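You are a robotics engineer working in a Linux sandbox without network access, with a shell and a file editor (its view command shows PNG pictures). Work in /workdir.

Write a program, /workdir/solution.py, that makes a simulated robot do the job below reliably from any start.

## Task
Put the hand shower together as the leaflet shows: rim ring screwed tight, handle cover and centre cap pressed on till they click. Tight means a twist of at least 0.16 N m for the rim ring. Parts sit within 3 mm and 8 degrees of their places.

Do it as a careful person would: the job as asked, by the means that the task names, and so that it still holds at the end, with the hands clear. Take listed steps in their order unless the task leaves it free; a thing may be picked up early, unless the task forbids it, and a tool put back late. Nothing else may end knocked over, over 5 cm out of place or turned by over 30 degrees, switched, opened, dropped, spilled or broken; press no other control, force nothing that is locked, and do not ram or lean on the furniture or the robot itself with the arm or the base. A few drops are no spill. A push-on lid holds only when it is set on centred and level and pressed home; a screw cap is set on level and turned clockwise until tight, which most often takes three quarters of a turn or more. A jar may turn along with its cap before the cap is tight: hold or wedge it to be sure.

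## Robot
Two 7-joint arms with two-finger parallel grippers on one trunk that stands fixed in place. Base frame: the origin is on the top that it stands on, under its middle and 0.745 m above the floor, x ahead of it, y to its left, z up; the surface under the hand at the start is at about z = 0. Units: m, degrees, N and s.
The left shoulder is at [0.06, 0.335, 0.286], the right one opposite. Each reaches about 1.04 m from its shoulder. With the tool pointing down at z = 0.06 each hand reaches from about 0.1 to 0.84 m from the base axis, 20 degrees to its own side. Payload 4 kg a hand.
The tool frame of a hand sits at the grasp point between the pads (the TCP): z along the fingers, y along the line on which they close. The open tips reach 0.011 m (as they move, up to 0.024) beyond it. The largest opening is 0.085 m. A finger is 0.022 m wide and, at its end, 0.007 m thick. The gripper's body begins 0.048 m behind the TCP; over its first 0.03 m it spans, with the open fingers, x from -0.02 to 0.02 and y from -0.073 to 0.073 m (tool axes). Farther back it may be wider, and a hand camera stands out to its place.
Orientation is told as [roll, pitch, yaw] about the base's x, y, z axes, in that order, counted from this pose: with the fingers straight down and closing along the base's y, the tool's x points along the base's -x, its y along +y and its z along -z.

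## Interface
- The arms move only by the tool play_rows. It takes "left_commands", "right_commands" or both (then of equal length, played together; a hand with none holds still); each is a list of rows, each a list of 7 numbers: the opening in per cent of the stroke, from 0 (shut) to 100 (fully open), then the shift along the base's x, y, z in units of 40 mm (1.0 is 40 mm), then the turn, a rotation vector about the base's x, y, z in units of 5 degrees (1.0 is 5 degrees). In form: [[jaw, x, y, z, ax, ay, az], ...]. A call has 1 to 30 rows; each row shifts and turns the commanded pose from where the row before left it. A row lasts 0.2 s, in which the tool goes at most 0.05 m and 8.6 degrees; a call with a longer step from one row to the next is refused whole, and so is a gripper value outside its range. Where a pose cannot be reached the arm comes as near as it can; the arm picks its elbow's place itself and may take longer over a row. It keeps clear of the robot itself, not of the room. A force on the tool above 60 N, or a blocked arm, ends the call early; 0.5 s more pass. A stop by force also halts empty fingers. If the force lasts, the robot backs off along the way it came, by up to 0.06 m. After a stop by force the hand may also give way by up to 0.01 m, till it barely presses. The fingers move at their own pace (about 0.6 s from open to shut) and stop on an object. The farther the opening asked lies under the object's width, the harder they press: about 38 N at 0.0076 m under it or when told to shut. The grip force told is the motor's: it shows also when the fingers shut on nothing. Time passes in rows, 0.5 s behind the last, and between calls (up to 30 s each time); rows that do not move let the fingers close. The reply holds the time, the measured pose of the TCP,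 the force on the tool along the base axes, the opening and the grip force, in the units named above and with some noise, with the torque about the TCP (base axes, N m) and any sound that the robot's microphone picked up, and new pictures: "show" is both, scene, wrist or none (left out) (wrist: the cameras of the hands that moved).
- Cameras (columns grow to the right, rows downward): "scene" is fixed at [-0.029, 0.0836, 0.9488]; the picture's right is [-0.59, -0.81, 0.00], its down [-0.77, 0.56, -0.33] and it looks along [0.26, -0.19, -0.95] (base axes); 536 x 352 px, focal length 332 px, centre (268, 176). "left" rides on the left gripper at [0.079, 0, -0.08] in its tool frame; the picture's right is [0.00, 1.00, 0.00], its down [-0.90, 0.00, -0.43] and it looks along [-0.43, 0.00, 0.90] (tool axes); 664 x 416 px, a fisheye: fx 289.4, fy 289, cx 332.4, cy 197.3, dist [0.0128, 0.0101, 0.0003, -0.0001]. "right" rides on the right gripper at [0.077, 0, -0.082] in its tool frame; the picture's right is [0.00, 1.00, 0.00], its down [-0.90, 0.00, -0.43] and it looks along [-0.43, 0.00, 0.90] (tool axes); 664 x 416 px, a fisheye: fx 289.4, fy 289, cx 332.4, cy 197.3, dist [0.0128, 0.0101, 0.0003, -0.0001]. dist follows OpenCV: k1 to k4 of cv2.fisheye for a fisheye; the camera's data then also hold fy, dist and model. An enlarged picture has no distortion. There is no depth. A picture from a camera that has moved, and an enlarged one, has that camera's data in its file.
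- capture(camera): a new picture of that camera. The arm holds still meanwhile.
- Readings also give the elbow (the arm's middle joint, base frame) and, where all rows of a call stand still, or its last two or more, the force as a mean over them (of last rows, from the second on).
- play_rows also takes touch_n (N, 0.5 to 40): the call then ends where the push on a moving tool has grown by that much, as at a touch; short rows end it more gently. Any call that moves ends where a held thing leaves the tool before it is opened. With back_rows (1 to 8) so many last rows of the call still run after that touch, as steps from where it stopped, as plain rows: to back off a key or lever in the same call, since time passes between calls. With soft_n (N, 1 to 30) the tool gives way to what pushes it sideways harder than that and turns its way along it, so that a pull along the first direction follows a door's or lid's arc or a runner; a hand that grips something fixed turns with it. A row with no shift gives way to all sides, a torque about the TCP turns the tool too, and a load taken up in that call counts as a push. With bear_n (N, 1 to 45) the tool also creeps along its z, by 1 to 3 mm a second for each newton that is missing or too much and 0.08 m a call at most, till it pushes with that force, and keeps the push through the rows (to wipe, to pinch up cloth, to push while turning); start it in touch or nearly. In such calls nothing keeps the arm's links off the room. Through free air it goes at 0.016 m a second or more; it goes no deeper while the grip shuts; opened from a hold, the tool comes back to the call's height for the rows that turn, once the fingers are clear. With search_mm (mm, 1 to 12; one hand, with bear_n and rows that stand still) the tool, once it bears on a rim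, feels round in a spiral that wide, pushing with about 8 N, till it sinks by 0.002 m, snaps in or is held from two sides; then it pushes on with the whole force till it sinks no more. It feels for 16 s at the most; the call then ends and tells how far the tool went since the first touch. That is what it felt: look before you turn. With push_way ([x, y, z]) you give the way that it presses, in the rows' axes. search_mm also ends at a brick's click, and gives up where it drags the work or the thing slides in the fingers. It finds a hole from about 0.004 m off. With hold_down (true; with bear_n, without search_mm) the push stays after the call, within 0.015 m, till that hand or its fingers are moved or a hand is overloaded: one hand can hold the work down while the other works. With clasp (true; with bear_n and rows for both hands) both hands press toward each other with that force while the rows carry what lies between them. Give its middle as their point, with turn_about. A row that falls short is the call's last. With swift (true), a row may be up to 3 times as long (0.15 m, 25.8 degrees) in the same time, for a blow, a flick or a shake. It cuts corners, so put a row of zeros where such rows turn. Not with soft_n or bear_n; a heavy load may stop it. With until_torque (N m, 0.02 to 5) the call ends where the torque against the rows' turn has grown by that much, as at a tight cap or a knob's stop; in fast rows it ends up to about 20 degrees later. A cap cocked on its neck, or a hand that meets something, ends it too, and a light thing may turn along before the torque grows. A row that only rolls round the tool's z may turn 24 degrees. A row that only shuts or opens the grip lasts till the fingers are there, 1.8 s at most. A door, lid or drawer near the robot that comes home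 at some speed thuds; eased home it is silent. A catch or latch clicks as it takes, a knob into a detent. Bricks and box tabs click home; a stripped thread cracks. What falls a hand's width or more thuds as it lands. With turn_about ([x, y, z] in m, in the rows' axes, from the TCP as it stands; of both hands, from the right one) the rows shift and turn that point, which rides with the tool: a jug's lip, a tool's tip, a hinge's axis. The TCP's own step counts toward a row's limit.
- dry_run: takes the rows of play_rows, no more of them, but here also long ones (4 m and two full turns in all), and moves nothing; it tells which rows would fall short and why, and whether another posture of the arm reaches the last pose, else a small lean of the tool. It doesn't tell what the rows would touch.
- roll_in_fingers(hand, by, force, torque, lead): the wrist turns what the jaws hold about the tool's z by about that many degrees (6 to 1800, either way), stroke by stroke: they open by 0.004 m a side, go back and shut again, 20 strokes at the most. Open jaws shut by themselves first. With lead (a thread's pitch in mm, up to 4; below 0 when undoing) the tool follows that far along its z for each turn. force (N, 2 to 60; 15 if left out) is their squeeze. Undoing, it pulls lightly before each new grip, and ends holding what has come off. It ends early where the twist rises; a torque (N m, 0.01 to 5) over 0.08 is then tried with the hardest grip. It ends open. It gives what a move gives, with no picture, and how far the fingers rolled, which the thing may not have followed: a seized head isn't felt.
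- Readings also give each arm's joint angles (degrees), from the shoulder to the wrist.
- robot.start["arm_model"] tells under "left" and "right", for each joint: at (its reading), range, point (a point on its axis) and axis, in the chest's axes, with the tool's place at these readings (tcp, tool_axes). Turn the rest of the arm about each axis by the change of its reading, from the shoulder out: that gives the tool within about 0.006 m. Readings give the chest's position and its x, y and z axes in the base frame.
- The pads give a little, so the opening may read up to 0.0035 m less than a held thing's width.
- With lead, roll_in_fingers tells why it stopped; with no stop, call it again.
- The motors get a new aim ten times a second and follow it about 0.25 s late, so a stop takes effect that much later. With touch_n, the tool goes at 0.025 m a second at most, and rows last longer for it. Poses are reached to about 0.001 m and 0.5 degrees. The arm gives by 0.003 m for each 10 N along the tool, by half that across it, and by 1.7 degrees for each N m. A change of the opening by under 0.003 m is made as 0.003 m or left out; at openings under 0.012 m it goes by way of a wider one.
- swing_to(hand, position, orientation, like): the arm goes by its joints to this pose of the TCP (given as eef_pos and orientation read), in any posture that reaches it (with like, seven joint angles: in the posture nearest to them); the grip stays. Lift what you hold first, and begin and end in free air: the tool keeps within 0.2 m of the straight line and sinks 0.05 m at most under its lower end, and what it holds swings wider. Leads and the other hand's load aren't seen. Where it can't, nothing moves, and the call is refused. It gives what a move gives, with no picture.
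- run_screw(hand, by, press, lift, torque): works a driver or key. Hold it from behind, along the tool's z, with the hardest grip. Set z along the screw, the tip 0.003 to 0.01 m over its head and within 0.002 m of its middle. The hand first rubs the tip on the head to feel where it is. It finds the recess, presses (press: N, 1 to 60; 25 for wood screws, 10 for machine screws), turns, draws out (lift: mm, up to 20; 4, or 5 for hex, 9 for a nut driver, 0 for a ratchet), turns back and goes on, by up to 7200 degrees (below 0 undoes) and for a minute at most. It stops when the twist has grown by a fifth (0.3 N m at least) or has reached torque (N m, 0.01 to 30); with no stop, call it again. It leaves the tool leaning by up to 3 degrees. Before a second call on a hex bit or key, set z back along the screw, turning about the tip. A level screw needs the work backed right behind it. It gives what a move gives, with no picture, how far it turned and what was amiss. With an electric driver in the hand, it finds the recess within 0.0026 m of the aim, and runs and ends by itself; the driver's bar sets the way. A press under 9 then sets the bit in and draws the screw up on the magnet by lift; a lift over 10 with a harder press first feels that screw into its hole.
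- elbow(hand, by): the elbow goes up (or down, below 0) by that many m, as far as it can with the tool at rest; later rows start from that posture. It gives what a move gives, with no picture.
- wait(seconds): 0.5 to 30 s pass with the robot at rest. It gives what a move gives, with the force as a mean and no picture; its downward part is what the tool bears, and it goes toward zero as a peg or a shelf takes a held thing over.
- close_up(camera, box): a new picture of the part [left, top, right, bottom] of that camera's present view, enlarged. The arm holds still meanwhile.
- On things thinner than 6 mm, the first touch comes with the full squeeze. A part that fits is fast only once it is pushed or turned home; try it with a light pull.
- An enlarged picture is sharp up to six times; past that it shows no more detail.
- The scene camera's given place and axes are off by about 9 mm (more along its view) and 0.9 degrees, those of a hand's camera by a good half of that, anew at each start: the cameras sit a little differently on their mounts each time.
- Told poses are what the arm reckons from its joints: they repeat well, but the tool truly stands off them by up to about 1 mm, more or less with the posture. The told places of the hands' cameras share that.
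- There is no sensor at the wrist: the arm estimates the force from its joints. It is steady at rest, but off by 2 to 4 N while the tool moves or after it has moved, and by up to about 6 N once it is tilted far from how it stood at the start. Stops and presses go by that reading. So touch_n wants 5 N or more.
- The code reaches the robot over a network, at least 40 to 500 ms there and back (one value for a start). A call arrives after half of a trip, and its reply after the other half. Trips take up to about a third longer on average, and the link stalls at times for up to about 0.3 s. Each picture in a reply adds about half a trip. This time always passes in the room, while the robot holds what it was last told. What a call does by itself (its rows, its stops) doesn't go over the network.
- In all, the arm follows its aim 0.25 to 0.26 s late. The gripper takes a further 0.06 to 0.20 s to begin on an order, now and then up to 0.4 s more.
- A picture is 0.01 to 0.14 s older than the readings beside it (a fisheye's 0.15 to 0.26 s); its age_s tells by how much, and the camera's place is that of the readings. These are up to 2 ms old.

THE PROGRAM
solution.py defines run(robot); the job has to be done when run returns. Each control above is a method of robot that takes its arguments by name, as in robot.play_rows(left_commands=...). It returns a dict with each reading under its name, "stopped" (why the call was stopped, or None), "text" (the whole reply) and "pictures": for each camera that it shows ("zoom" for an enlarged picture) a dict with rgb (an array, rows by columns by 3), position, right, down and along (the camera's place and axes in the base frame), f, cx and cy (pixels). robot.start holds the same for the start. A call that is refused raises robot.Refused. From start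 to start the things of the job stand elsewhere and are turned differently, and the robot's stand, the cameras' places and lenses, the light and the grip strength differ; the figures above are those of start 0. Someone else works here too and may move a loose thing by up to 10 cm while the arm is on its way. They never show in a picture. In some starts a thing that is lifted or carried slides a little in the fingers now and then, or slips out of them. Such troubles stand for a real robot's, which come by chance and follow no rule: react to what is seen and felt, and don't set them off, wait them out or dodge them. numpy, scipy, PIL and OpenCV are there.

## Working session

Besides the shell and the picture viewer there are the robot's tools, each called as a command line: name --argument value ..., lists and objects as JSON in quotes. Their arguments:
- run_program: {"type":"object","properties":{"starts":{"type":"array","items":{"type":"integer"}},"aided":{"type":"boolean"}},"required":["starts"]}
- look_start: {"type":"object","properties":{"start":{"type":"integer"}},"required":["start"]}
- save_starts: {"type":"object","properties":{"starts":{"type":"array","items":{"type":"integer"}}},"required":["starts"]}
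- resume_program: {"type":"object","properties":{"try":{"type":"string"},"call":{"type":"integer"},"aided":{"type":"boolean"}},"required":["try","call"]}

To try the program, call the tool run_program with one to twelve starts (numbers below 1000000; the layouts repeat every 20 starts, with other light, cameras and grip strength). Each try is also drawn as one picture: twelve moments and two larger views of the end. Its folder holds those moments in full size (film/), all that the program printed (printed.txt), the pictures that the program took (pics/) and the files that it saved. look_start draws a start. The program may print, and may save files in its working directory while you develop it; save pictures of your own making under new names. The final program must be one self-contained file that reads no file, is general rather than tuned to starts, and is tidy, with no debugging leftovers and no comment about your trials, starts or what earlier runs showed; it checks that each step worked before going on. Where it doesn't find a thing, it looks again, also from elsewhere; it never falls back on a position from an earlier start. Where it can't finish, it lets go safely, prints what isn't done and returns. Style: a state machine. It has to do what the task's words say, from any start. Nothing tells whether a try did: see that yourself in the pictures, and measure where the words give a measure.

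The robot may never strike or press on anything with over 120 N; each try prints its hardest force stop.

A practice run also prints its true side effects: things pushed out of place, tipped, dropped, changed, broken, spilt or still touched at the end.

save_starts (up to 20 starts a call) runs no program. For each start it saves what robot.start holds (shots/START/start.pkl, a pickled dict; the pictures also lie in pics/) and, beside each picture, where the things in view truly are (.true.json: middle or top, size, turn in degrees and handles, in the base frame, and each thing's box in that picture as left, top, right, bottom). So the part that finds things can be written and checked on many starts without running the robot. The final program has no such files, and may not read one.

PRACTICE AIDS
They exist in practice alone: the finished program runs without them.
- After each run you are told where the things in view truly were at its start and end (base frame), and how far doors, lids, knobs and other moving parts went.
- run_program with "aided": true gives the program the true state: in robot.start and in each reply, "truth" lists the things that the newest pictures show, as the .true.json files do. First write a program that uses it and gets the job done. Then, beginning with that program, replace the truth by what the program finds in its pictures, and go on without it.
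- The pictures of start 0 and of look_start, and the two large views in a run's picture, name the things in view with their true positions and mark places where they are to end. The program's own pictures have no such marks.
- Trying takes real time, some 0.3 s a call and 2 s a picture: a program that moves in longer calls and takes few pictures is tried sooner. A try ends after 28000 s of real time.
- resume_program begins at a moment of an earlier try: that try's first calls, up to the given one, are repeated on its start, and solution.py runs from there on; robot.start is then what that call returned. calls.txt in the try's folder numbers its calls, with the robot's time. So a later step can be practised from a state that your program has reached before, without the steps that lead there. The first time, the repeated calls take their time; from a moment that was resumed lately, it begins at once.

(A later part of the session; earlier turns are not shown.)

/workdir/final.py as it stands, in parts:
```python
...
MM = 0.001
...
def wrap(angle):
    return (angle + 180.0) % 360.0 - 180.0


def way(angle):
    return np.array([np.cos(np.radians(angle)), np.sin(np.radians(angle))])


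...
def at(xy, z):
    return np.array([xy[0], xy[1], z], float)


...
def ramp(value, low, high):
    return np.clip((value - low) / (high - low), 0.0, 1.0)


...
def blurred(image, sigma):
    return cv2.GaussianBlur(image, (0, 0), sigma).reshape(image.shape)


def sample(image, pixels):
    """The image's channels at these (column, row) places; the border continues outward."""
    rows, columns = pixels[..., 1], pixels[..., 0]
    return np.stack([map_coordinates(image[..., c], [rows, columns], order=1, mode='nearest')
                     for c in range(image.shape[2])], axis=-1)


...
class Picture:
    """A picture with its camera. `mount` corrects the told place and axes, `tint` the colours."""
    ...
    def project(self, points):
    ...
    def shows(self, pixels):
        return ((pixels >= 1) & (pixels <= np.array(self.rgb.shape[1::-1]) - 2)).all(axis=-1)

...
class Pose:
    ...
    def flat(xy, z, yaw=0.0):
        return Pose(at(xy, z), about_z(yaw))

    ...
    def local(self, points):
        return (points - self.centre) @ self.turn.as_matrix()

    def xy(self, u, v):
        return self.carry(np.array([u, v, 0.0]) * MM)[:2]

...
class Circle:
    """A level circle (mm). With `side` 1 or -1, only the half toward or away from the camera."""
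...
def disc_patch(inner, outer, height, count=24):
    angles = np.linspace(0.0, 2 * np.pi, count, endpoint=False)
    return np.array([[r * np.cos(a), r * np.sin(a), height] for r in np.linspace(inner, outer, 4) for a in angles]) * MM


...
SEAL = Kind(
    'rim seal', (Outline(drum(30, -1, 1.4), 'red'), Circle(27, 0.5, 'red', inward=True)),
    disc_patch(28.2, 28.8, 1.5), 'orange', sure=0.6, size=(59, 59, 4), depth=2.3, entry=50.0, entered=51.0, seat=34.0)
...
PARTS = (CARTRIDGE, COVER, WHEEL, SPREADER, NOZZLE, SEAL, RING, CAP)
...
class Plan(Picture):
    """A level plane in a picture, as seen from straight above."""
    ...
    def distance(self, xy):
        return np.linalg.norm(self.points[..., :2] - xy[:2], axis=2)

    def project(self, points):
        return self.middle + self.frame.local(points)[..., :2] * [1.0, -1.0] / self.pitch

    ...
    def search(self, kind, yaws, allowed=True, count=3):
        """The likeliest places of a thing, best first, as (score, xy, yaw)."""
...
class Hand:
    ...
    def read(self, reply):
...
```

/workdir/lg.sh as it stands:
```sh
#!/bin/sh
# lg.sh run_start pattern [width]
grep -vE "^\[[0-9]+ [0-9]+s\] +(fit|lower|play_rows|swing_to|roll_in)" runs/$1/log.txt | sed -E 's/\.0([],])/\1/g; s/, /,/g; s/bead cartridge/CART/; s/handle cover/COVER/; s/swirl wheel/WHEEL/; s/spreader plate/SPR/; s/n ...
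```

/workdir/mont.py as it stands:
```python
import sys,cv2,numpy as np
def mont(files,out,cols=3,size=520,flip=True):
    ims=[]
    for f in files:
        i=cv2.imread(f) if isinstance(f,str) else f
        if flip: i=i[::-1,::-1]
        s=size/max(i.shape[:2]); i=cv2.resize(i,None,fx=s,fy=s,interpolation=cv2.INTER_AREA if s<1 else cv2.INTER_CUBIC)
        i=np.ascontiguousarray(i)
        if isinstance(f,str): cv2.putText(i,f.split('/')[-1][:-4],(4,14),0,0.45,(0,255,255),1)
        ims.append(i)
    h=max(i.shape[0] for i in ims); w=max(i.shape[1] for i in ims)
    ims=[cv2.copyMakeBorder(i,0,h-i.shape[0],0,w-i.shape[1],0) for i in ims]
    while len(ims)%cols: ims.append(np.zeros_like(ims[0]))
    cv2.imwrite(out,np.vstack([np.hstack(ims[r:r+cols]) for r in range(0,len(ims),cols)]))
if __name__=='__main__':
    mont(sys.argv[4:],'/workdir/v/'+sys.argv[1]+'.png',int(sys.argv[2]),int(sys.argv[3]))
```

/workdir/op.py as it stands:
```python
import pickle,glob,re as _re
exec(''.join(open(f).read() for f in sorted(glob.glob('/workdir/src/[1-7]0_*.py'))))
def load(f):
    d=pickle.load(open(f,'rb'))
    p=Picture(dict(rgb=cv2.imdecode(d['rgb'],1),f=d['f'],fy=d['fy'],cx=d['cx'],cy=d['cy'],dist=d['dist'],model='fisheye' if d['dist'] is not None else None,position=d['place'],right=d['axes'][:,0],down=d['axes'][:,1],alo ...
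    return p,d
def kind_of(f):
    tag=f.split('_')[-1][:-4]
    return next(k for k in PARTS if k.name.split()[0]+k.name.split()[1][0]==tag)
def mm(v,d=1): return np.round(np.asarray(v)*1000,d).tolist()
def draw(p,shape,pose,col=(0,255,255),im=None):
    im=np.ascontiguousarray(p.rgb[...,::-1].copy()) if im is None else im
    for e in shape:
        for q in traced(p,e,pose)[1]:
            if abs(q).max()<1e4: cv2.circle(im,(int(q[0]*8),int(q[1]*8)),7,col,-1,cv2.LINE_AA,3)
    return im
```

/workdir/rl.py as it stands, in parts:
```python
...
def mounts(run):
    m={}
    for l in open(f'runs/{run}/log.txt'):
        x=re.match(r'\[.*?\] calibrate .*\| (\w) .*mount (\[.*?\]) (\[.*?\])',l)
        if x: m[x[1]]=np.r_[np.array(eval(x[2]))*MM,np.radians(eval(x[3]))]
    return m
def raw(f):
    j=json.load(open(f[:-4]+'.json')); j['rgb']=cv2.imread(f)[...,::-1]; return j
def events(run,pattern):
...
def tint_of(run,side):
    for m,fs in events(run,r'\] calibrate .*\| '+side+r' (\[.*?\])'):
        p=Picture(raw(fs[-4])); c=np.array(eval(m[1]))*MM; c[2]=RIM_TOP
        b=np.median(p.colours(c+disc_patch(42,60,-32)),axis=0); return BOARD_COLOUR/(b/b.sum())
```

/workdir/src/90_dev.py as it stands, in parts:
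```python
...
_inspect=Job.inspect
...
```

```bash
cd /workdir; for s in 101 102 103 107 112 117; do echo == $s; ./lg.sh 043_start$s "LAID" 120; ./lg.sh 043_start$s "SEAL" 170 | sed -n '/LAID/,$p' | sed -n 2,8p; done
```

```text
== 101
[45 122s] LAID CART 198 -173 TRUE [391,-403,8] tilt 11 yaw -179.0
[62 154s] LAID COVER 351 -176 TRUE [499,-511,7] tilt 0 yaw -161.0
[79 188s] LAID SPR -340 48 TRUE [156,128,4] tilt 0 yaw 178.0
[113 251s] LAID NOZ -345 -35 TRUE [94,73,6] tilt 0 yaw -152.0
[167 357s] LAID SEAL -353 125 TRUE [198,196,2] tilt 0 yaw 22.0
[184 391s] LAID RING 324 -88 TRUE [542,-429,7] tilt 0 yaw 67.0
[201 425s] LAID CAP -328 203 TRUE [269,236,6] tilt 0 yaw 107.0
[285 614s] approach SEAL -> SURVEY | r [91.6,72.7,106.5] hd 50 gap 56.9 grasp right hd 50 tips 3.0 cost 0.2 TRUE [198,196,2] tilt 0 yaw 22.0
[288 618s] confirm SEAL -> True | r [345.1,-161.2,309.7] hd 46 gap 85.0  TRUE [198,196,2] tilt 0 yaw 22.0
[289 618s] confirm SEAL -> False | r [345.1,-161.2,309.7] hd 46 gap 85.0  TRUE [198,196,2] tilt 0 yaw 22.0
[290 618s] confirm SEAL -> False | r [345.1,-161.2,309.7] hd 46 gap 85.0  TRUE [198,196,2] tilt 0 yaw 22.0
[291 618s] confirm SEAL -> False | r [345.1,-161.2,309.7] hd 46 gap 85.0  TRUE [198,196,2] tilt 0 yaw 22.0
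[291 618s] survey SEAL -> !! it is not in view | r [345.1,-161.2,309.7] hd 46 gap 85.0 {'rim ri': [539,-419],'swirl ': [208,68]} TRUE [198,196,2] tilt 0 yaw 22.0
[291 618s] TROUBLE SEAL it is not in view
== 102
[44 105s] LAID CART 287 -194 TRUE [397,-517,8] tilt 11 yaw -41.0
[61 133s] LAID COVER 336 -74 TRUE [517,-467,7] tilt 0 yaw -41.0
[77 165s] LAID SPR -198 -168 TRUE [73,-155,4] tilt 0 yaw 150.0
[94 190s] LAID NOZ -338 34 TRUE [118,87,6] tilt 0 yaw 62.0
[129 244s] LAID SEAL 34 -184 TRUE [225,-332,2] tilt 0 yaw -48.0
[142 267s] LAID RING 38 -164 TRUE [242,-319,9] tilt 6 yaw 118.0
[156 291s] LAID CAP -142 -161 TRUE [117,-190,6] tilt 0 yaw 168.0
[254 472s] approach SEAL -> SURVEY | l [116.4,87.1,105.4] hd -80 gap 56.8 grasp left hd 280 tips 3.0 cost 1.0 TRUE [225,-332,2] tilt 0 yaw -48.0
[257 476s] confirm SEAL -> False | l [310.5,-197.7,309.4] hd 45 gap 85.2  TRUE [225,-332,2] tilt 0 yaw -48.0
[258 476s] confirm SEAL -> False | l [310.5,-197.7,309.4] hd 45 gap 85.2  TRUE [225,-332,2] tilt 0 yaw -48.0
[259 476s] confirm SEAL -> True | l [310.5,-197.7,309.4] hd 45 gap 85.2  TRUE [225,-332,2] tilt 0 yaw -48.0
[259 476s] survey SEAL -> !! it is not in view | l [310.5,-197.7,309.4] hd 45 gap 85.2 {'centre': [124,-188],'swirl ': [195,90]} TRUE [225,-332,2] tilt 0 yaw -48.0
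[259 476s] TROUBLE SEAL it is not in view
[261 480s] recover SEAL -> APPROACH | l [310.4,-197.6,309.4] hd 45 gap 85.2  TRUE [225,-332,2] tilt 0 yaw -48.0
== 103
[46 114s] LAID CART -375 152 TRUE [173,195,9] tilt 26 yaw 22.0
[63 146s] LAID COVER 374 -53 TRUE [558,-477,7] tilt 0 yaw -36.0
[77 174s] LAID SPR 291 -174 TRUE [415,-504,4] tilt 0 yaw -54.0
[97 214s] LAID NOZ 15 -161 TRUE [229,-301,6] tilt 0 yaw 114.0
[135 280s] LAID SEAL -331 34 TRUE [116,76,82] tilt 0 yaw -14.0
[152 311s] LAID RING -332 34 TRUE [121,82,7] tilt 0 yaw -75.0
[172 354s] LAID CAP -306 104 TRUE [188,114,6] tilt 0 yaw 37.0
[264 532s] approach SEAL -> SURVEY | l [229.6,-299.9,105.2] hd -120 gap 56.8 grasp left hd 240 tips 3.0 cost 0.4 TRUE [108,74,12] tilt 20 yaw -51.0
[267 537s] confirm SEAL -> False | l [309.2,-197.9,310.6] hd 45 gap 85.1  TRUE [108,74,12] tilt 20 yaw -51.0
[268 537s] confirm SEAL -> True | l [309.2,-197.9,310.6] hd 45 gap 85.1  TRUE [108,74,12] tilt 20 yaw -51.0
[269 537s] confirm SEAL -> True | l [309.2,-197.9,310.6] hd 45 gap 85.1  TRUE [108,74,12] tilt 20 yaw -51.0
[269 537s] survey SEAL -> !! it is not in view | l [309.2,-197.9,310.6] hd 45 gap 85.1 {'centre': [194,107],'swirl ': [240,111]} TRUE [108,74,12] tilt 20 yaw -51.0
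[269 537s] TROUBLE SEAL it is not in view
[271 542s] recover SEAL -> APPROACH | l [309.2,-198,310.5] hd 45 gap 85.1  TRUE [108,74,12] tilt 20 yaw -51.0
== 107
[31 86s] LAID CART -1 -194 TRUE [231,-274,9] tilt 21 yaw 147.0
[59 159s] LAID COVER -356 97 TRUE [188,180,7] tilt 0 yaw -105.0
[76 191s] LAID SPR 280 -154 TRUE [456,-447,4] tilt 0 yaw 26.0
[93 223s] LAID NOZ 232 -202 TRUE [389,-448,6] tilt 0 yaw -101.0
[131 296s] LAID SEAL -315 197 TRUE [287,220,2] tilt 0 yaw 10.0
[148 332s] LAID RING 374 -134 TRUE [538,-501,7] tilt 0 yaw -154.0
[163 363s] LAID CAP 315 -105 TRUE [517,-438,6] tilt 0 yaw 144.0
[237 531s] approach SEAL -> SURVEY | r [388.6,-446.5,105.5] hd -10 gap 56.0 grasp right hd 350 tips 3.0 cost 0.2 TRUE [287,220,2] tilt 0 yaw 10.0
[240 535s] confirm SEAL -> True | r [346.8,-161.9,309.3] hd 45 gap 84.7  TRUE [287,220,2] tilt 0 yaw 10.0
[241 535s] confirm SEAL -> True | r [346.8,-161.9,309.3] hd 45 gap 84.7  TRUE [287,220,2] tilt 0 yaw 10.0
[241 535s] survey SEAL -> !! it is not in view | r [346.8,-161.9,309.3] hd 45 gap 84.7 {'rim ri': [529,-481],'centre': [513,-430],'swirl ': [242,104]} TRUE [287,220,2] ti
[241 535s] TROUBLE SEAL it is not in view
[243 540s] recover SEAL -> APPROACH | r [346.6,-161.7,309.3] hd 45 gap 84.7  TRUE [287,220,2] tilt 0 yaw 10.0
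[243 540s] approach SEAL -> SURVEY | r [346.6,-161.7,309.3] hd 45 gap 84.7 grasp right hd 350 tips 3.0 cost 0.2 TRUE [287,220,2] tilt 0 yaw 10.0
== 112
[34 81s] LAID CART -337 74 TRUE [334,177,8] tilt 11 yaw -56.0
[51 112s] LAID COVER -373 135 TRUE [395,212,7] tilt 0 yaw -73.0
[65 136s] LAID SPR -67 -161 TRUE [98,-93,4] tilt 0 yaw -180.0
[82 165s] LAID NOZ -4 -184 TRUE [74,-155,6] tilt 0 yaw 29.0
[119 224s] LAID SEAL -366 209 TRUE [470,203,2] tilt 0 yaw -82.0
[136 253s] LAID RING -322 206 TRUE [464,160,9] tilt 4 yaw -93.0
[153 281s] LAID CAP -320 13 TRUE [272,157,6] tilt 0 yaw -46.0
[331 669s] approach SEAL -> SURVEY | l [74.4,-156.6,105.7] hd -130 gap 56.8 grasp left hd 230 tips 3.0 cost 0.5 TRUE [470,203,2] tilt 0 yaw -82.0
[334 674s] confirm SEAL -> True | l [229.8,-161.3,309.8] hd -0 gap 84.8  TRUE [470,203,2] tilt 0 yaw -82.0
[334 674s] survey SEAL -> !! it is not in view | l [229.8,-161.3,309.8] hd -0 gap 84.8 {'centre': [277,148],'swirl ': [142,-162]} TRUE [470,203,2] tilt 0 yaw -82.0
[334 674s] TROUBLE SEAL it is not in view
[336 677s] recover SEAL -> APPROACH | l [229.8,-161.2,309.7] hd -1 gap 84.8  TRUE [470,203,2] tilt 0 yaw -82.0
[336 677s] approach SEAL -> SURVEY | l [229.8,-161.2,309.7] hd -1 gap 84.8 grasp left hd 230 tips 3.0 cost 0.5 TRUE [470,203,2] tilt 0 yaw -82.0
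[338 679s] survey SEAL -> APPROACH | l [280.6,-161.4,339.7] hd -0 gap 84.8 {'centre': [277,148],'swirl ': [142,-162],'rim se': [355,139]} TRUE [470,203,2] tilt 0 yaw -82.
== 117
[45 106s] LAID CART 243 -203 TRUE [394,-458,8] tilt 11 yaw 138.0
[62 135s] LAID COVER 368 -185 TRUE [494,-535,7] tilt 0 yaw -47.0
[94 187s] LAID NOZ 92 -166 TRUE [314,-323,6] tilt 0 yaw -10.0
[125 238s] LAID SEAL -354 16 TRUE [129,121,2] tilt 0 yaw -24.0
[142 268s] LAID RING -375 175 TRUE [227,249,7] tilt 0 yaw 10.0
[159 296s] LAID CAP -359 -6 TRUE [113,111,8] tilt 14 yaw -124.0
[235 421s] approach SEAL -> SURVEY | r [312.6,-323.2,105.3] hd 10 gap 57.2 grasp right hd 10 tips 3.0 cost 1.4 TRUE [129,121,2] tilt 0 yaw -24.0
[238 424s] confirm SEAL -> True | r [345.6,-161.8,309.8] hd 45 gap 85.1  TRUE [129,121,2] tilt 0 yaw -24.0
[239 424s] confirm SEAL -> False | r [345.6,-161.8,309.8] hd 45 gap 85.1  TRUE [129,121,2] tilt 0 yaw -24.0
[240 424s] confirm SEAL -> False | r [345.6,-161.8,309.8] hd 45 gap 85.1  TRUE [129,121,2] tilt 0 yaw -24.0
[241 424s] confirm SEAL -> False | r [345.6,-161.8,309.8] hd 45 gap 85.1  TRUE [129,121,2] tilt 0 yaw -24.0
[241 424s] survey SEAL -> !! it is not in view | r [345.6,-161.8,309.8] hd 45 gap 85.1 {'rim ri': [232,229],'swirl ': [137,39]} TRUE [129,121,2] tilt 0 yaw -24.0
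[241 424s] TROUBLE SEAL it is not in view
```

```bash
cd /workdir; cat > t33.py <<'EOF'
"seal on the table: plan views"
from rl import *
from t30 import pic
import sys
def case(run,name='rim seal'):
    log=open(f'runs/{run}/log.txt').read()
    part=log.split('PHASE')[1]
    m=re.search(r'\[(\d+) \d+s\] survey '+name+r' .*\| (\w) .*TRUE (\[.*?\])',part)
    n=int(m[1]); side=m[2]; true=np.array(eval(m[3]))*MM
    calls=open(f'runs/{run}/calls.txt').read().split('\n'); pics=sorted(glob.glob(f'runs/{run}/pics/*.png'))[3:]
    nums=[(int(c.split()[0]),'capture' in c) for c in calls if re.search('capture|close_up',c)]
    fs=[f for (k,cap),f in zip(nums,pics) if cap and k>=n-6]
    d=pickle.load(open(sorted(glob.glob(f'runs/{run}/d*_inspect.pkl'))[-1],'rb'))
    body=Pose(d['body'][0],Rotation.from_quat(d['body'][1])); board=Pose.flat(body.xy(35,20),0,body.yaw)
    return [Picture(raw(f),mounts(run)[side],tint_of(run,side)) for f in fs[:4]],board,true
if __name__=='__main__':
    ims=[]
    for s in (101,107,112,117):
        ps,board,true=case(f'043_start{s}')
        row=[]
        for p in ps[:1]+ps[2:3]:
            plan=Plan(p,Pose.flat(board.centre,.02,board.yaw),(.44,.3),MM)
            print(s,mm(board.local(true)[:2],0),[(round(sc,2),mm(board.local(at(xy,0))[:2],0)) for sc,xy,y in plan.search(SEAL,[0.],True,4)], plan.search(SEAL,[0.],plan.distance(true)<.03,1)[0][0])
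            row.append(np.clip(plan.rgb[...,::-1],0,255).astype(np.uint8))
        ims.append(np.hstack(row))
    cv2.imwrite('v/c.png',cv2.resize(np.vstack(ims),None,fx=.7,fy=.7,interpolation=cv2.INTER_AREA))
EOF
python3 t33.py
```

```text
101 [-355.0, 126.0] [(0.03, [204.0, -186.0]), (0.02, [166.0, -159.0]), (0.01, [222.0, -168.0]), (0.01, [182.0, -132.0])] 0.0006867976626381278
101 [-355.0, 126.0] [(0.02, [204.0, -186.0]), (0.01, [165.0, -158.0]), (0.01, [222.0, -168.0]), (0.01, [182.0, -132.0])] 0.0
107 [-314.0, 197.0] [(0.03, [-9.0, -208.0]), (0.02, [-26.0, -165.0]), (0.02, [16.0, -204.0]), (0.01, [3.0, -151.0])] 0.010272909887135029
107 [-314.0, 197.0] [(0.05, [-309.0, 195.0]), (0.01, [-9.0, -188.0]), (0.01, [41.0, -161.0]), (0.0, [17.0, -200.0])] 0.04568542540073395
112 [-364.0, 208.0] [(0.03, [-341.0, 94.0]), (0.02, [-296.0, 64.0]), (0.02, [-323.0, 41.0]), (0.01, [-319.0, 80.0])] 0.00712197832763195
112 [-364.0, 208.0] [(0.04, [-348.0, 207.0]), (0.02, [-338.0, 99.0]), (0.02, [-296.0, 66.0]), (0.02, [-360.0, 83.0])] 0.03813586384057999
117 [-354.0, 15.0] [(0.11, [-338.0, 16.0]), (0.02, [238.0, -215.0]), (0.02, [237.0, -168.0]), (0.02, [211.0, -165.0])] 0.10968043655157089
117 [-354.0, 15.0] [(0.07, [-349.0, 21.0]), (0.02, [234.0, -212.0]), (0.02, [204.0, -164.0]), (0.02, [234.0, -166.0])] 0.07299865037202835
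```

View /workdir/v/c.png

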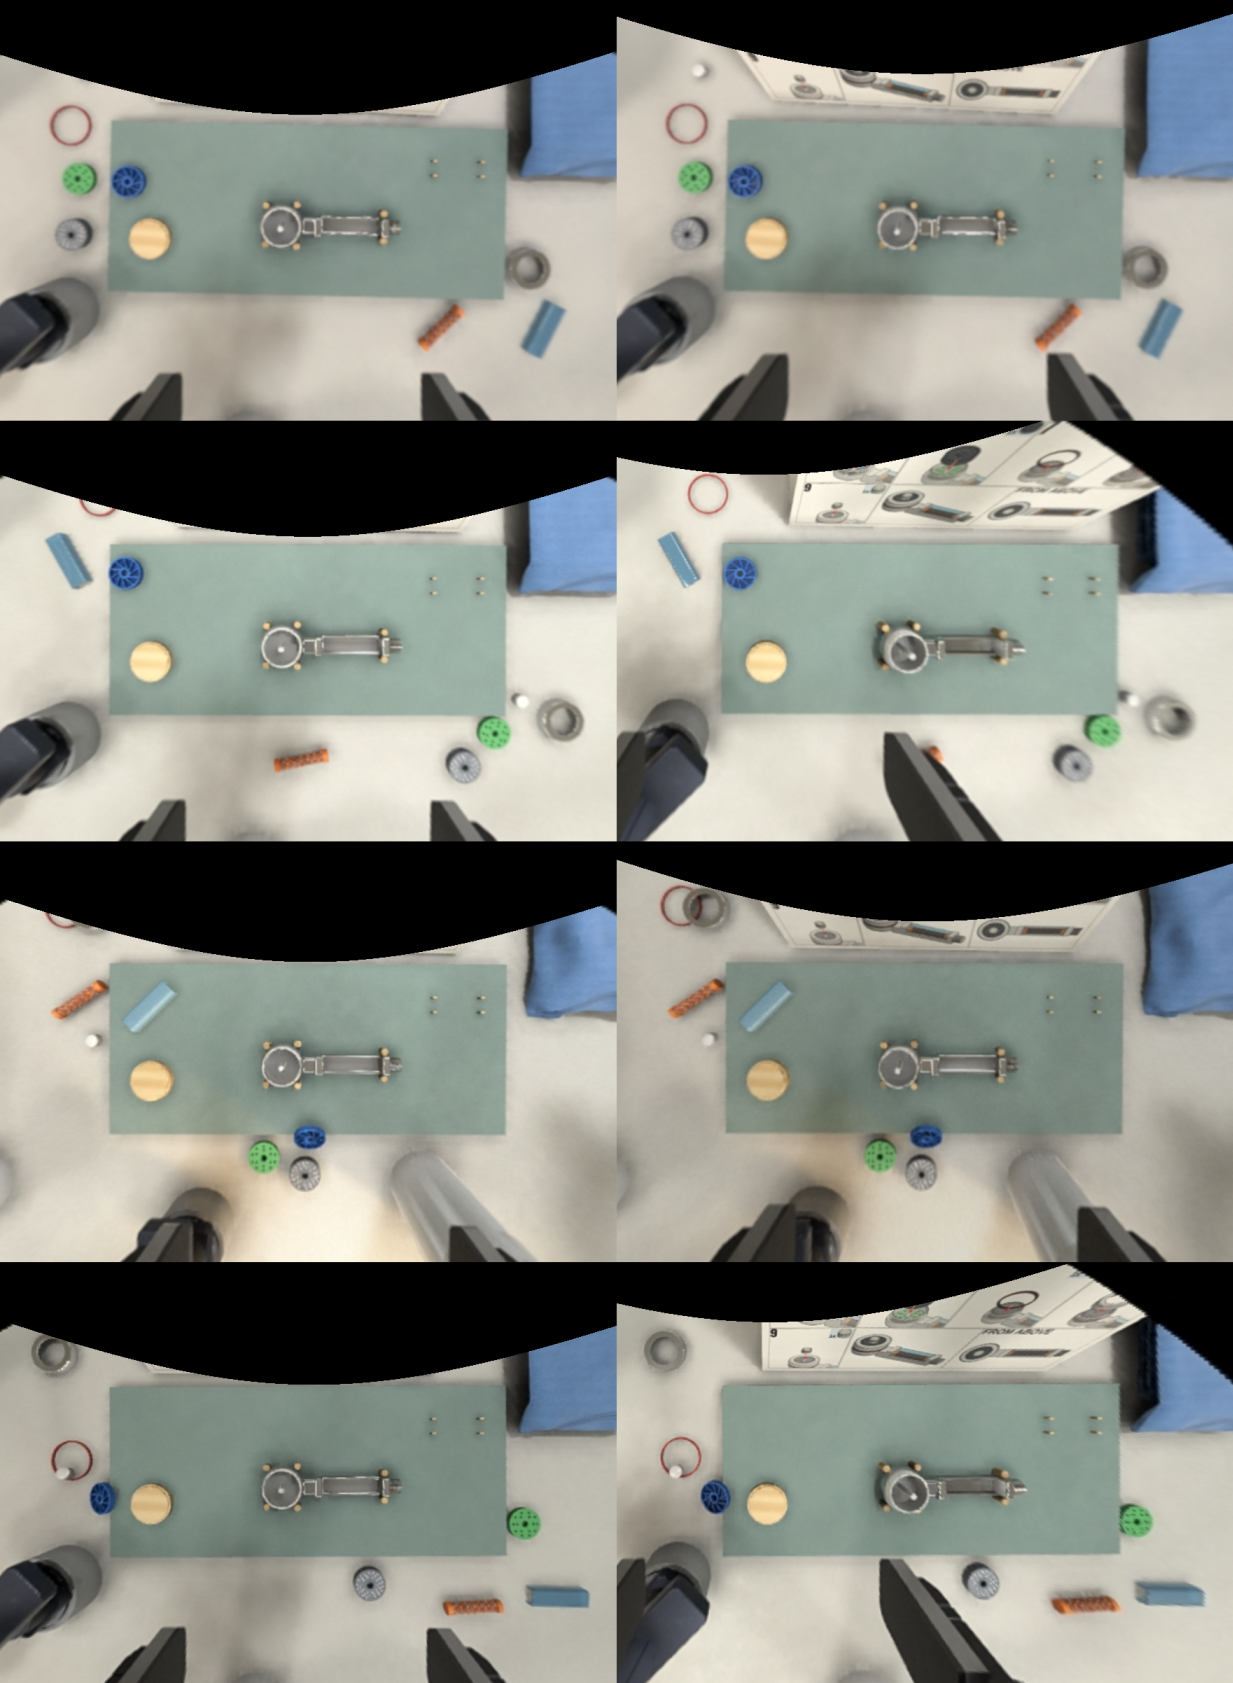

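```bash
cd /workdir; cat > t34.py <<'EOF'
from t33 import *
for s in (101,107,112,117):
    ps,board,true=case(f'043_start{s}')
    for p in ps[:3]:
        red=lambda pts:(lambda c:(c[:,0]-c[:,1])/(c.sum(1)+12))(sample(blurred(p.rgb.astype(np.float32),.8)*p.tint,p.project(pts)))
        if not p.shows(p.project(true)): continue
        print(s,[round(float(np.median(red(true+disc_patch(r,r,0)))),3) for r in (18,22,24,26,27,28,29,30,32,34,38)])
EOF
python3 t34.py; ./lg.sh 043_start112 "COVER" 200 | sed -n '/LAID/,$p' | head -30
```

```text
101 [0.015, 0.029, 0.052, 0.079, 0.087, 0.086, 0.084, 0.083, 0.055, 0.033, 0.015]
101 [0.014, 0.026, 0.042, 0.063, 0.074, 0.076, 0.074, 0.068, 0.044, 0.027, 0.015]
101 [0.015, 0.027, 0.043, 0.068, 0.076, 0.076, 0.075, 0.076, 0.054, 0.032, 0.015]
107 [0.007, 0.019, 0.04, 0.076, 0.08, 0.083, 0.082, 0.086, 0.05, 0.023, 0.007]
107 [0.007, 0.008, 0.015, 0.053, 0.087, 0.105, 0.109, 0.089, 0.03, 0.009, 0.006]
112 [0.014, 0.025, 0.041, 0.061, 0.055, 0.046, 0.047, 0.053, 0.047, 0.03, 0.01]
112 [0.014, 0.029, 0.045, 0.058, 0.049, 0.04, 0.045, 0.047, 0.046, 0.027, 0.012]
117 [0.009, 0.019, 0.036, 0.073, 0.099, 0.114, 0.12, 0.103, 0.049, 0.022, 0.01]
117 [0.009, 0.021, 0.041, 0.075, 0.095, 0.112, 0.108, 0.096, 0.052, 0.023, 0.011]
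117 [0.01, 0.011, 0.022, 0.06, 0.091, 0.117, 0.122, 0.11, 0.042, 0.015, 0.01]
[51 112s] LAID COVER -373 135 TRUE [395,212,7] tilt 0 yaw -73.0
[188 343s] calibrate COVER -> None | r [241,-120.7,90.3] hd 134 gap 85.1 mount [3.3,3.3,7.1] [0.27,0,-0.59] TRUE [395,212,7] tilt 0 yaw -73.0
[192 353s]   INSPECT d034 COVER WRONG views 2 got [401.9,-469,39.8] 8 true [395,212,7] 0 body [-338,153]
[192 353s] approach COVER -> APPROACH | r [379.2,-438.1,114.8] hd 0 gap 85.1 grasp right hd -0 tips 35.8 cost 15.1 TRUE [395,212,7] tilt 0 yaw -73.0
[196 370s]   INSPECT d037 COVER WRONG views 2 got [394.3,-469.6,47.5] 37 true [395,212,7] 0 body [-338,153]
[196 370s] approach COVER -> PICK | r [382,-418.3,115.3] hd -1 gap 85.1 grasp right hd -0 tips 43.5 cost 15.1 TRUE [395,212,7] tilt 0 yaw -73.0
[205 396s] pick COVER -> !! the fingers did not close on it | r [394.5,-469.1,67.9] hd -1 gap 37.6  TRUE [395,212,7] tilt 0 yaw -73.0
[205 396s] TROUBLE COVER the fingers did not close on it
[208 400s] recover COVER -> APPROACH | r [394.2,-468.8,105.6] hd -1 gap 47.5  TRUE [395,212,7] tilt 0 yaw -73.0
[212 405s]   INSPECT d040 COVER ok views 2 got None None true [395,212,7] 0 body [-338,153]
[212 405s] approach COVER -> !! it is not where it was seen | r [394,-469.7,114.3] hd -60 gap 85.1 grasp right hd -0 tips 43.5 cost 15.1 TRUE [395,212,7] tilt 0 yaw -73.0
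[212 405s] TROUBLE COVER it is not where it was seen
[214 420s] recover COVER -> APPROACH | r [394.1,-469.7,114.3] hd -60 gap 85.1  TRUE [395,212,7] tilt 0 yaw -73.0
[214 420s] approach COVER -> SURVEY | r [394.1,-469.7,114.3] hd -60 gap 85.1 grasp right hd -0 tips 43.5 cost 15.1 TRUE [395,212,7] tilt 0 yaw -73.0
[217 424s] confirm COVER -> False | r [236.7,-154,310.5] hd -1 gap 85.1  TRUE [395,212,7] tilt 0 yaw -73.0
[218 424s] confirm COVER -> False | r [236.7,-154,310.5] hd -1 gap 85.1  TRUE [395,212,7] tilt 0 yaw -73.0
[219 424s] confirm COVER -> True | r [236.7,-154,310.5] hd -1 gap 85.1  TRUE [395,212,7] tilt 0 yaw -73.0
[220 424s] confirm COVER -> True | r [236.7,-154,310.5] hd -1 gap 85.1  TRUE [395,212,7] tilt 0 yaw -73.0
[221 424s] confirm COVER -> True | r [236.7,-154,310.5] hd -1 gap 85.1  TRUE [395,212,7] tilt 0 yaw -73.0
[222 424s] confirm COVER -> True | r [236.7,-154,310.5] hd -1 gap 85.1  TRUE [395,212,7] tilt 0 yaw -73.0
[222 424s] survey COVER -> APPROACH | r [236.7,-154,310.5] hd -1 gap 85.1 {'handle': [411,-489],'spread': [108,-92],'nozzle': [81,-152],'centre': [277,149],'swirl ': [142,-160]} TRUE [395,212,7] tilt 
[226 436s]   INSPECT d049 COVER WRONG views 2 got [411,-473,26.2] 41 true [395,212,7] 0 body [-338,153]
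[226 436s] approach COVER -> APPROACH | r [385.4,-441.6,114.8] hd 7 gap 85.1 grasp right hd 0 tips 22.2 cost 15.1 TRUE [395,212,7] tilt 0 yaw -73.0
[230 453s]   INSPECT d052 COVER WRONG views 2 got [433.6,-477.3,29.9] 10 true [395,212,7] 0 body [-338,153]
[230 453s] approach COVER -> APPROACH | r [390.9,-422.6,114.4] hd -0 gap 85.1 grasp right hd 1 tips 26.4 cost 15.6 TRUE [395,212,7] tilt 0 yaw -73.0
[234 471s]   INSPECT d055 COVER WRONG views 2 got [416,-473.1,22.4] 41 true [395,212,7] 0 body [-338,153]
[234 471s] approach COVER -> APPROACH | r [413.3,-427.4,115.1] hd 1 gap 85.1 grasp right hd 0 tips 18.4 cost 15.1 TRUE [395,212,7] tilt 0 yaw -73.0
[238 489s]   INSPECT d058 COVER WRONG views 2 got [411.6,-473,24.9] 41 true [395,212,7] 0 body [-338,153]
[238 489s] approach COVER -> PICK | r [396.4,-422.8,114.9] hd 0 gap 85.1 grasp right hd 0 tips 20.9 cost 15.1 TRUE [395,212,7] tilt 0 yaw -73.0
[247 518s] pick COVER -> !! the fingers did not close on it | r [412.1,-472.4,44.5] hd 0 gap 38.0  TRUE [395,212,7] tilt 0 yaw -73.0
```

```bash
cd /workdir; grep -h "not where it was seen" runs/0[234]*/printed.txt | sort | uniq -c
```

```text
      6 bead cartridge: it is not where it was seen
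      6 centre cap: it is not where it was seen
      1 handle cover: it is not where it was seen
      1 nozzle plate: it is not where it was seen
     16 rim ring: it is not where it was seen
      2 rim seal: it is not where it was seen
      2 spreader plate: it is not where it was seen
     11 swirl wheel: it is not where it was seen
```

```bash
cd /workdir; cat > t35.py <<'EOF'
from op import *
import json
for s in range(100,120):
    t={}
    for f in glob.glob(f'shots/{s}/pics/*.true.json'):
        j=json.load(open(f)); 
        for x in (j if isinstance(j,list) else j.get('things',[])): t[x['name']]=x
    b=t['hand shower board'] if 'hand shower board' in t else None
    if s==100: print(list(t))
    c=lambda x: np.array(x.get('centre',x.get('middle')))
    body=next(v for k,v in t.items() if 'board' in k)
    yaw=body['yaw']; 
    if way(yaw+90)@c(body)[:2]<0: yaw+=180
    B=Pose.flat(c(body),0,yaw)
    print(s,mm(c(body)[:2],0),yaw,{k.split()[-1]:(mm(B.local(c(x))[:2],0),mm(x['size'],0),round(wrap(x['yaw']-yaw))) for k,x in t.items() if k not in [p.name for p in PARTS] and 'board' not in k and 'body' not in k and 'leaflet' not in k})
EOF
python3 t35.py | sed 's/\.0//g' | cut -c1-260; ls runs/043_start112/o*survey_handlec.jpg runs/043_start112/o*confirm_handlec.jpg runs/043_start112/o*confirm_beadc.jpg 2>/dev/null
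```

```text
['bead cartridge', 'swirl wheel', 'spreader plate', 'nozzle plate', 'rim seal', 'handle cover', 'rim ring', 'centre cap', 'hand shower leaflet', 'shower body', 'hand shower board', 'blue pyjama top', 'folded pyjama top']
runs/043_start112/o021_confirm_beadc.jpg
runs/043_start112/o022_confirm_beadc.jpg
runs/043_start112/o023_confirm_beadc.jpg
runs/043_start112/o024_confirm_beadc.jpg
runs/043_start112/o025_confirm_beadc.jpg
runs/043_start112/o026_confirm_beadc.jpg
runs/043_start112/o027_confirm_beadc.jpg
runs/043_start112/o043_confirm_handlec.jpg
runs/043_start112/o044_confirm_handlec.jpg
runs/043_start112/o045_confirm_handlec.jpg
runs/043_start112/o046_confirm_handlec.jpg
runs/043_start112/o047_confirm_handlec.jpg
runs/043_start112/o048_confirm_handlec.jpg
runs/043_start112/o063_confirm_handlec.jpgTraceback (most recent call last):
  File "/workdir/t35.py", line 15, in <module>
    print(s,mm(c(body)[:2],0),yaw,{k.split()[-1]:(mm(B.local(c(x))[:2],0),mm(x['size'],0),round(wrap(x['yaw']-yaw))) for k,x in t.items() if k not in [p.name for p in PARTS] and 'board' not in k and 'body' not in k and 'leaflet' not in k})
                                                                             ~^^^^^^^^
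KeyError: 'size'
```

```bash
cd /workdir; sed -i "s/mm(x\['size'\],0)/mm(x.get('size',[0]),0)/; s/x\['yaw'\]-yaw/x.get('yaw',0)-yaw/" t35.py; python3 t35.py | sed 's/\.0//g' | cut -c1-260; python3 mont.py c 3 400 runs/043_start112/o04[3-8]_confirm_handlec.jpg; cat shots/100/pics/*scene*.true.json | python3 -c "
import json,sys
j=json.load(sys.stdin)
for x in (j if isinstance(j,list) else j['things']):
    if 'pyj' in x['name']: print(x)"
```

```text
['bead cartridge', 'swirl wheel', 'spreader plate', 'nozzle plate', 'rim seal', 'handle cover', 'rim ring', 'centre cap', 'hand shower leaflet', 'shower body', 'hand shower board', 'blue pyjama top', 'folded pyjama top']
100 [260, -60] -90 {'top': ([412, 204], [189, 229, 21], -1)}
101 [368, -142] -45 {}
102 [332, -177] -45 {'top': ([400, 204], [0], 45)}
103 [332, -177] -45 {}
104 [368, -141] -45 {}
105 [368, -141] -45 {}
106 [332, -177] -45 {}
107 [368, -141] -45 {'top': ([400, 203], [0], 45)}
108 [368, -141] -45 {'top': ([412, 204], [189, 229, 21], -1)}
109 [368, -141] -45 {'top': ([400, 203], [0], 45)}
110 [368, -141] -45 {}
111 [368, -141] -45 {}
112 [260, -160] -90 {'top': ([412, 204], [189, 229, 21], -1)}
113 [260, -60] -90 {'top': ([412, 204], [189, 229, 21], -1)}
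114 [368, -141] -45 {}
115 [368, -141] -45 {}
116 [260, -60] -90 {'top': ([412, 204], [189, 229, 21], -1)}
117 [368, -141] -45 {}
118 [368, -141] -45 {}
119 [368, -141] -45 {}
{'name': 'blue pyjama top', 'centre': [0.464, -0.46, 0.039], 'corners': [[0.608, -0.366, 0.014], [0.314, -0.368, 0.016], [0.32, -0.581, 0.002], [0.608, -0.58, 0.002]], 'top_z': 0.056, 'own_corners': [[0.32, -0.581, 0.002], [0.608, -0.58, 0.002], [0.534, -0.481, 0.047], [0.396, -0.476, 0.047]], 'lies_open': 0.43, 'neck': [0.465, -0.56, 0.047], 'box': [232, 108, 347, 166]}
{'name': 'folded pyjama top', 'centre': [0.464, -0.472, 0.01], 'size': [0.189, 0.229, 0.021], 'yaw': -91.0, 'tilt': 0, 'foot_top_z': [0.0, 0.021], 'box': [247, 134, 296, 159]}
```

View /workdir/v/c.png

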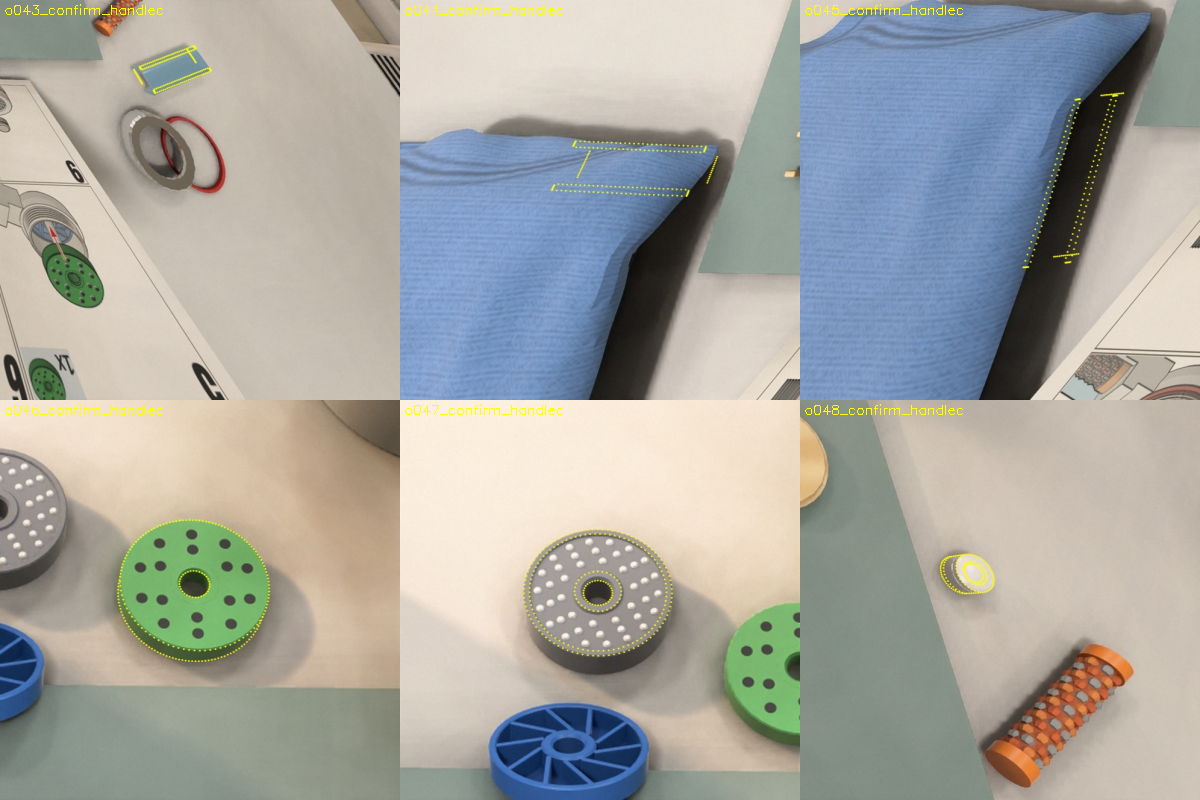

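```bash
cd /workdir; cat ed.py; cat > t36.py <<'EOF'
"faint seal search on survey pictures of many runs"
from t33 import *
_so=shade_of
def shade_of2(rgb,name):
    if name!='rose': return _so(rgb,name)
    r,g,b=np.moveaxis(rgb,-1,0); total=r+g+b+12.; red,green=(r-g)/total,(g-(r+b)/2)/total
    return (ramp(red,.02,.06)*ramp(green,.003,-.012))[...,None].astype(np.float32)
import op; op.shade_of=shade_of2
FAINT=replace(SEAL,shape=(Circle(31.5,0,'rose'),Circle(24,0,'rose',inward=True)),shade='rose',patch=disc_patch(27.5,28.5,0))
def show(tag,p,board,true):
    plan=Plan(p,Pose.flat(board.centre,.02,board.yaw),(.44,.3),MM); u,v,_=np.moveaxis(board.local(plan.points),-1,0); m=(v<.15)|(abs(u)>.2)
    near=plan.distance(true)<.03
    print(tag,mm(board.local(true),0),'old %.2f/%.2f'%(plan.search(SEAL,[0.],near,1)[0][0],plan.search(SEAL,[0.],m&~near,1)[0][0]),'new %.2f/%.2f'%(plan.search(FAINT,[0.],near,1)[0][0],plan.search(FAINT,[0.],m&(plan.distance(true)>.07),1)[0][0]),mm(plan.search(FAINT,[0.],near,1)[0][1]-true[:2],0))
for s in (101,102,107,112,117):
    ps,board,true=case(f'043_start{s}')
    for p in ps[:3]: show(s,p,board,true)
for run in sorted(glob.glob('runs/042_start*')):
    run=run[5:]
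    for m,fs in events(run,r'\] survey .*\| (\w) '):
        log=open(f'runs/{run}/log.txt').read(); x=re.search(r"'rim se': (\[.*?\])",log); 
        b=re.search(r'calibrate .*\| \w (\[.*?\])',log); c=np.array(eval(b[1]))*MM
        yaw=-45 if abs(c[0]-.23)>.03 else -90
        body=Pose.flat(c,0,yaw); board=Pose.flat(body.xy(35,20),0,yaw)
        show(run,Picture(raw(fs[0]),mounts(run)[m[1]],tint_of(run,m[1])),board,at(np.array(eval(x[1]))*MM,.02)); break
EOF
python3 t36.py
```

```text
def sub(p,a,b,n=1):
    s=open(p).read(); assert s.count(a)>=1,(p,a); assert n!=1 or s.count(a)==1,(p,a,s.count(a)); open(p,'w').write(s.replace(a,b))
def between(p,a,b,new):
    s=open(p).read(); i=s.index(a); j=s.index(b,i) if b else len(s); open(p,'w').write(s[:i]+new+s[j:])
C,I,F,T,H,P,J,D=['/workdir/src/'+n+'.py' for n in '10_core 20_picture 30_fit 40_things 50_hand 60_plan 70_job 90_dev'.split()]
101 [-355.0, 126.0, 2.0] old 0.00/0.03 new 0.97/0.05 [8.0, -15.0]
101 [-355.0, 126.0, 2.0] old -0.00/0.02 new 0.97/0.05 [8.0, -11.0]
101 [-355.0, 126.0, 2.0] old 0.00/0.02 new 0.97/0.05 [8.0, -11.0]
102 [34.0, -185.0, 2.0] old 0.03/0.03 new 0.65/0.05 [6.0, 9.0]
102 [34.0, -185.0, 2.0] old 0.00/0.02 new 0.64/0.06 [8.0, 11.0]
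102 [34.0, -185.0, 2.0] old 0.00/0.03 new 0.15/0.07 [2.0, 19.0]
107 [-314.0, 197.0, 2.0] old 0.01/0.03 new 0.15/0.05 [8.0, -15.0]
107 [-314.0, 197.0, 2.0] old 0.01/0.02 new 0.98/0.05 [9.0, -11.0]
107 [-314.0, 197.0, 2.0] old 0.05/0.01 new 0.97/0.04 [2.0, -3.0]
112 [-364.0, 208.0, 2.0] old 0.01/0.03 new 0.10/0.05 [-3.0, -16.0]
112 [-364.0, 208.0, 2.0] old 0.04/0.02 new 0.83/0.04 [-0.0, -15.0]
112 [-364.0, 208.0, 2.0] old 0.04/0.02 new 0.82/0.04 [1.0, -15.0]
117 [-354.0, 15.0, 2.0] old 0.11/0.02 new 0.79/0.06 [14.0, -11.0]
117 [-354.0, 15.0, 2.0] old 0.07/0.02 new 0.79/0.06 [14.0, -9.0]
117 [-354.0, 15.0, 2.0] old 0.07/0.02 new 0.82/0.07 [8.0, 1.0]
042_start124 [-230.0, -42.0, 20.0] old 0.81/0.02 new 0.97/0.04 [-0.0, 0.0]
042_start125 [-230.0, -48.0, 20.0] old 0.79/0.02 new 0.97/0.04 [-1.0, -1.0]
042_start126 [-234.0, -44.0, 20.0] old 0.55/0.02 new 0.93/0.06 [0.0, 0.0]
042_start127 [-222.0, -41.0, 20.0] old 0.74/0.02 new 0.97/0.05 [-1.0, -0.0]
042_start128 [-229.0, -43.0, 20.0] old 0.80/0.03 new 0.96/0.05 [-1.0, -0.0]
042_start129 [-228.0, -42.0, 20.0] old 0.85/0.02 new 0.94/0.05 [-1.0, 1.0]
042_start130 [-229.0, -48.0, 20.0] old 0.89/0.02 new 0.94/0.04 [-0.0, 1.0]
042_start131 [-230.0, -57.0, 20.0] old 0.93/0.03 new 0.97/0.04 [-0.0, 1.0]
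042_start132 [-215.0, -47.0, 20.0] old 0.78/0.02 new 0.96/0.05 [-0.0, 0.0]
042_start133 [-227.0, -42.0, 20.0] old 0.45/0.03 new 0.96/0.05 [-1.0, 1.0]
042_start134 [-228.0, -37.0, 20.0] old 0.71/0.02 new 0.97/0.04 [1.0, 0.0]
042_start135 [-232.0, -44.0, 20.0] old 0.69/0.02 new 0.97/0.05 [-0.0, 1.0]
```

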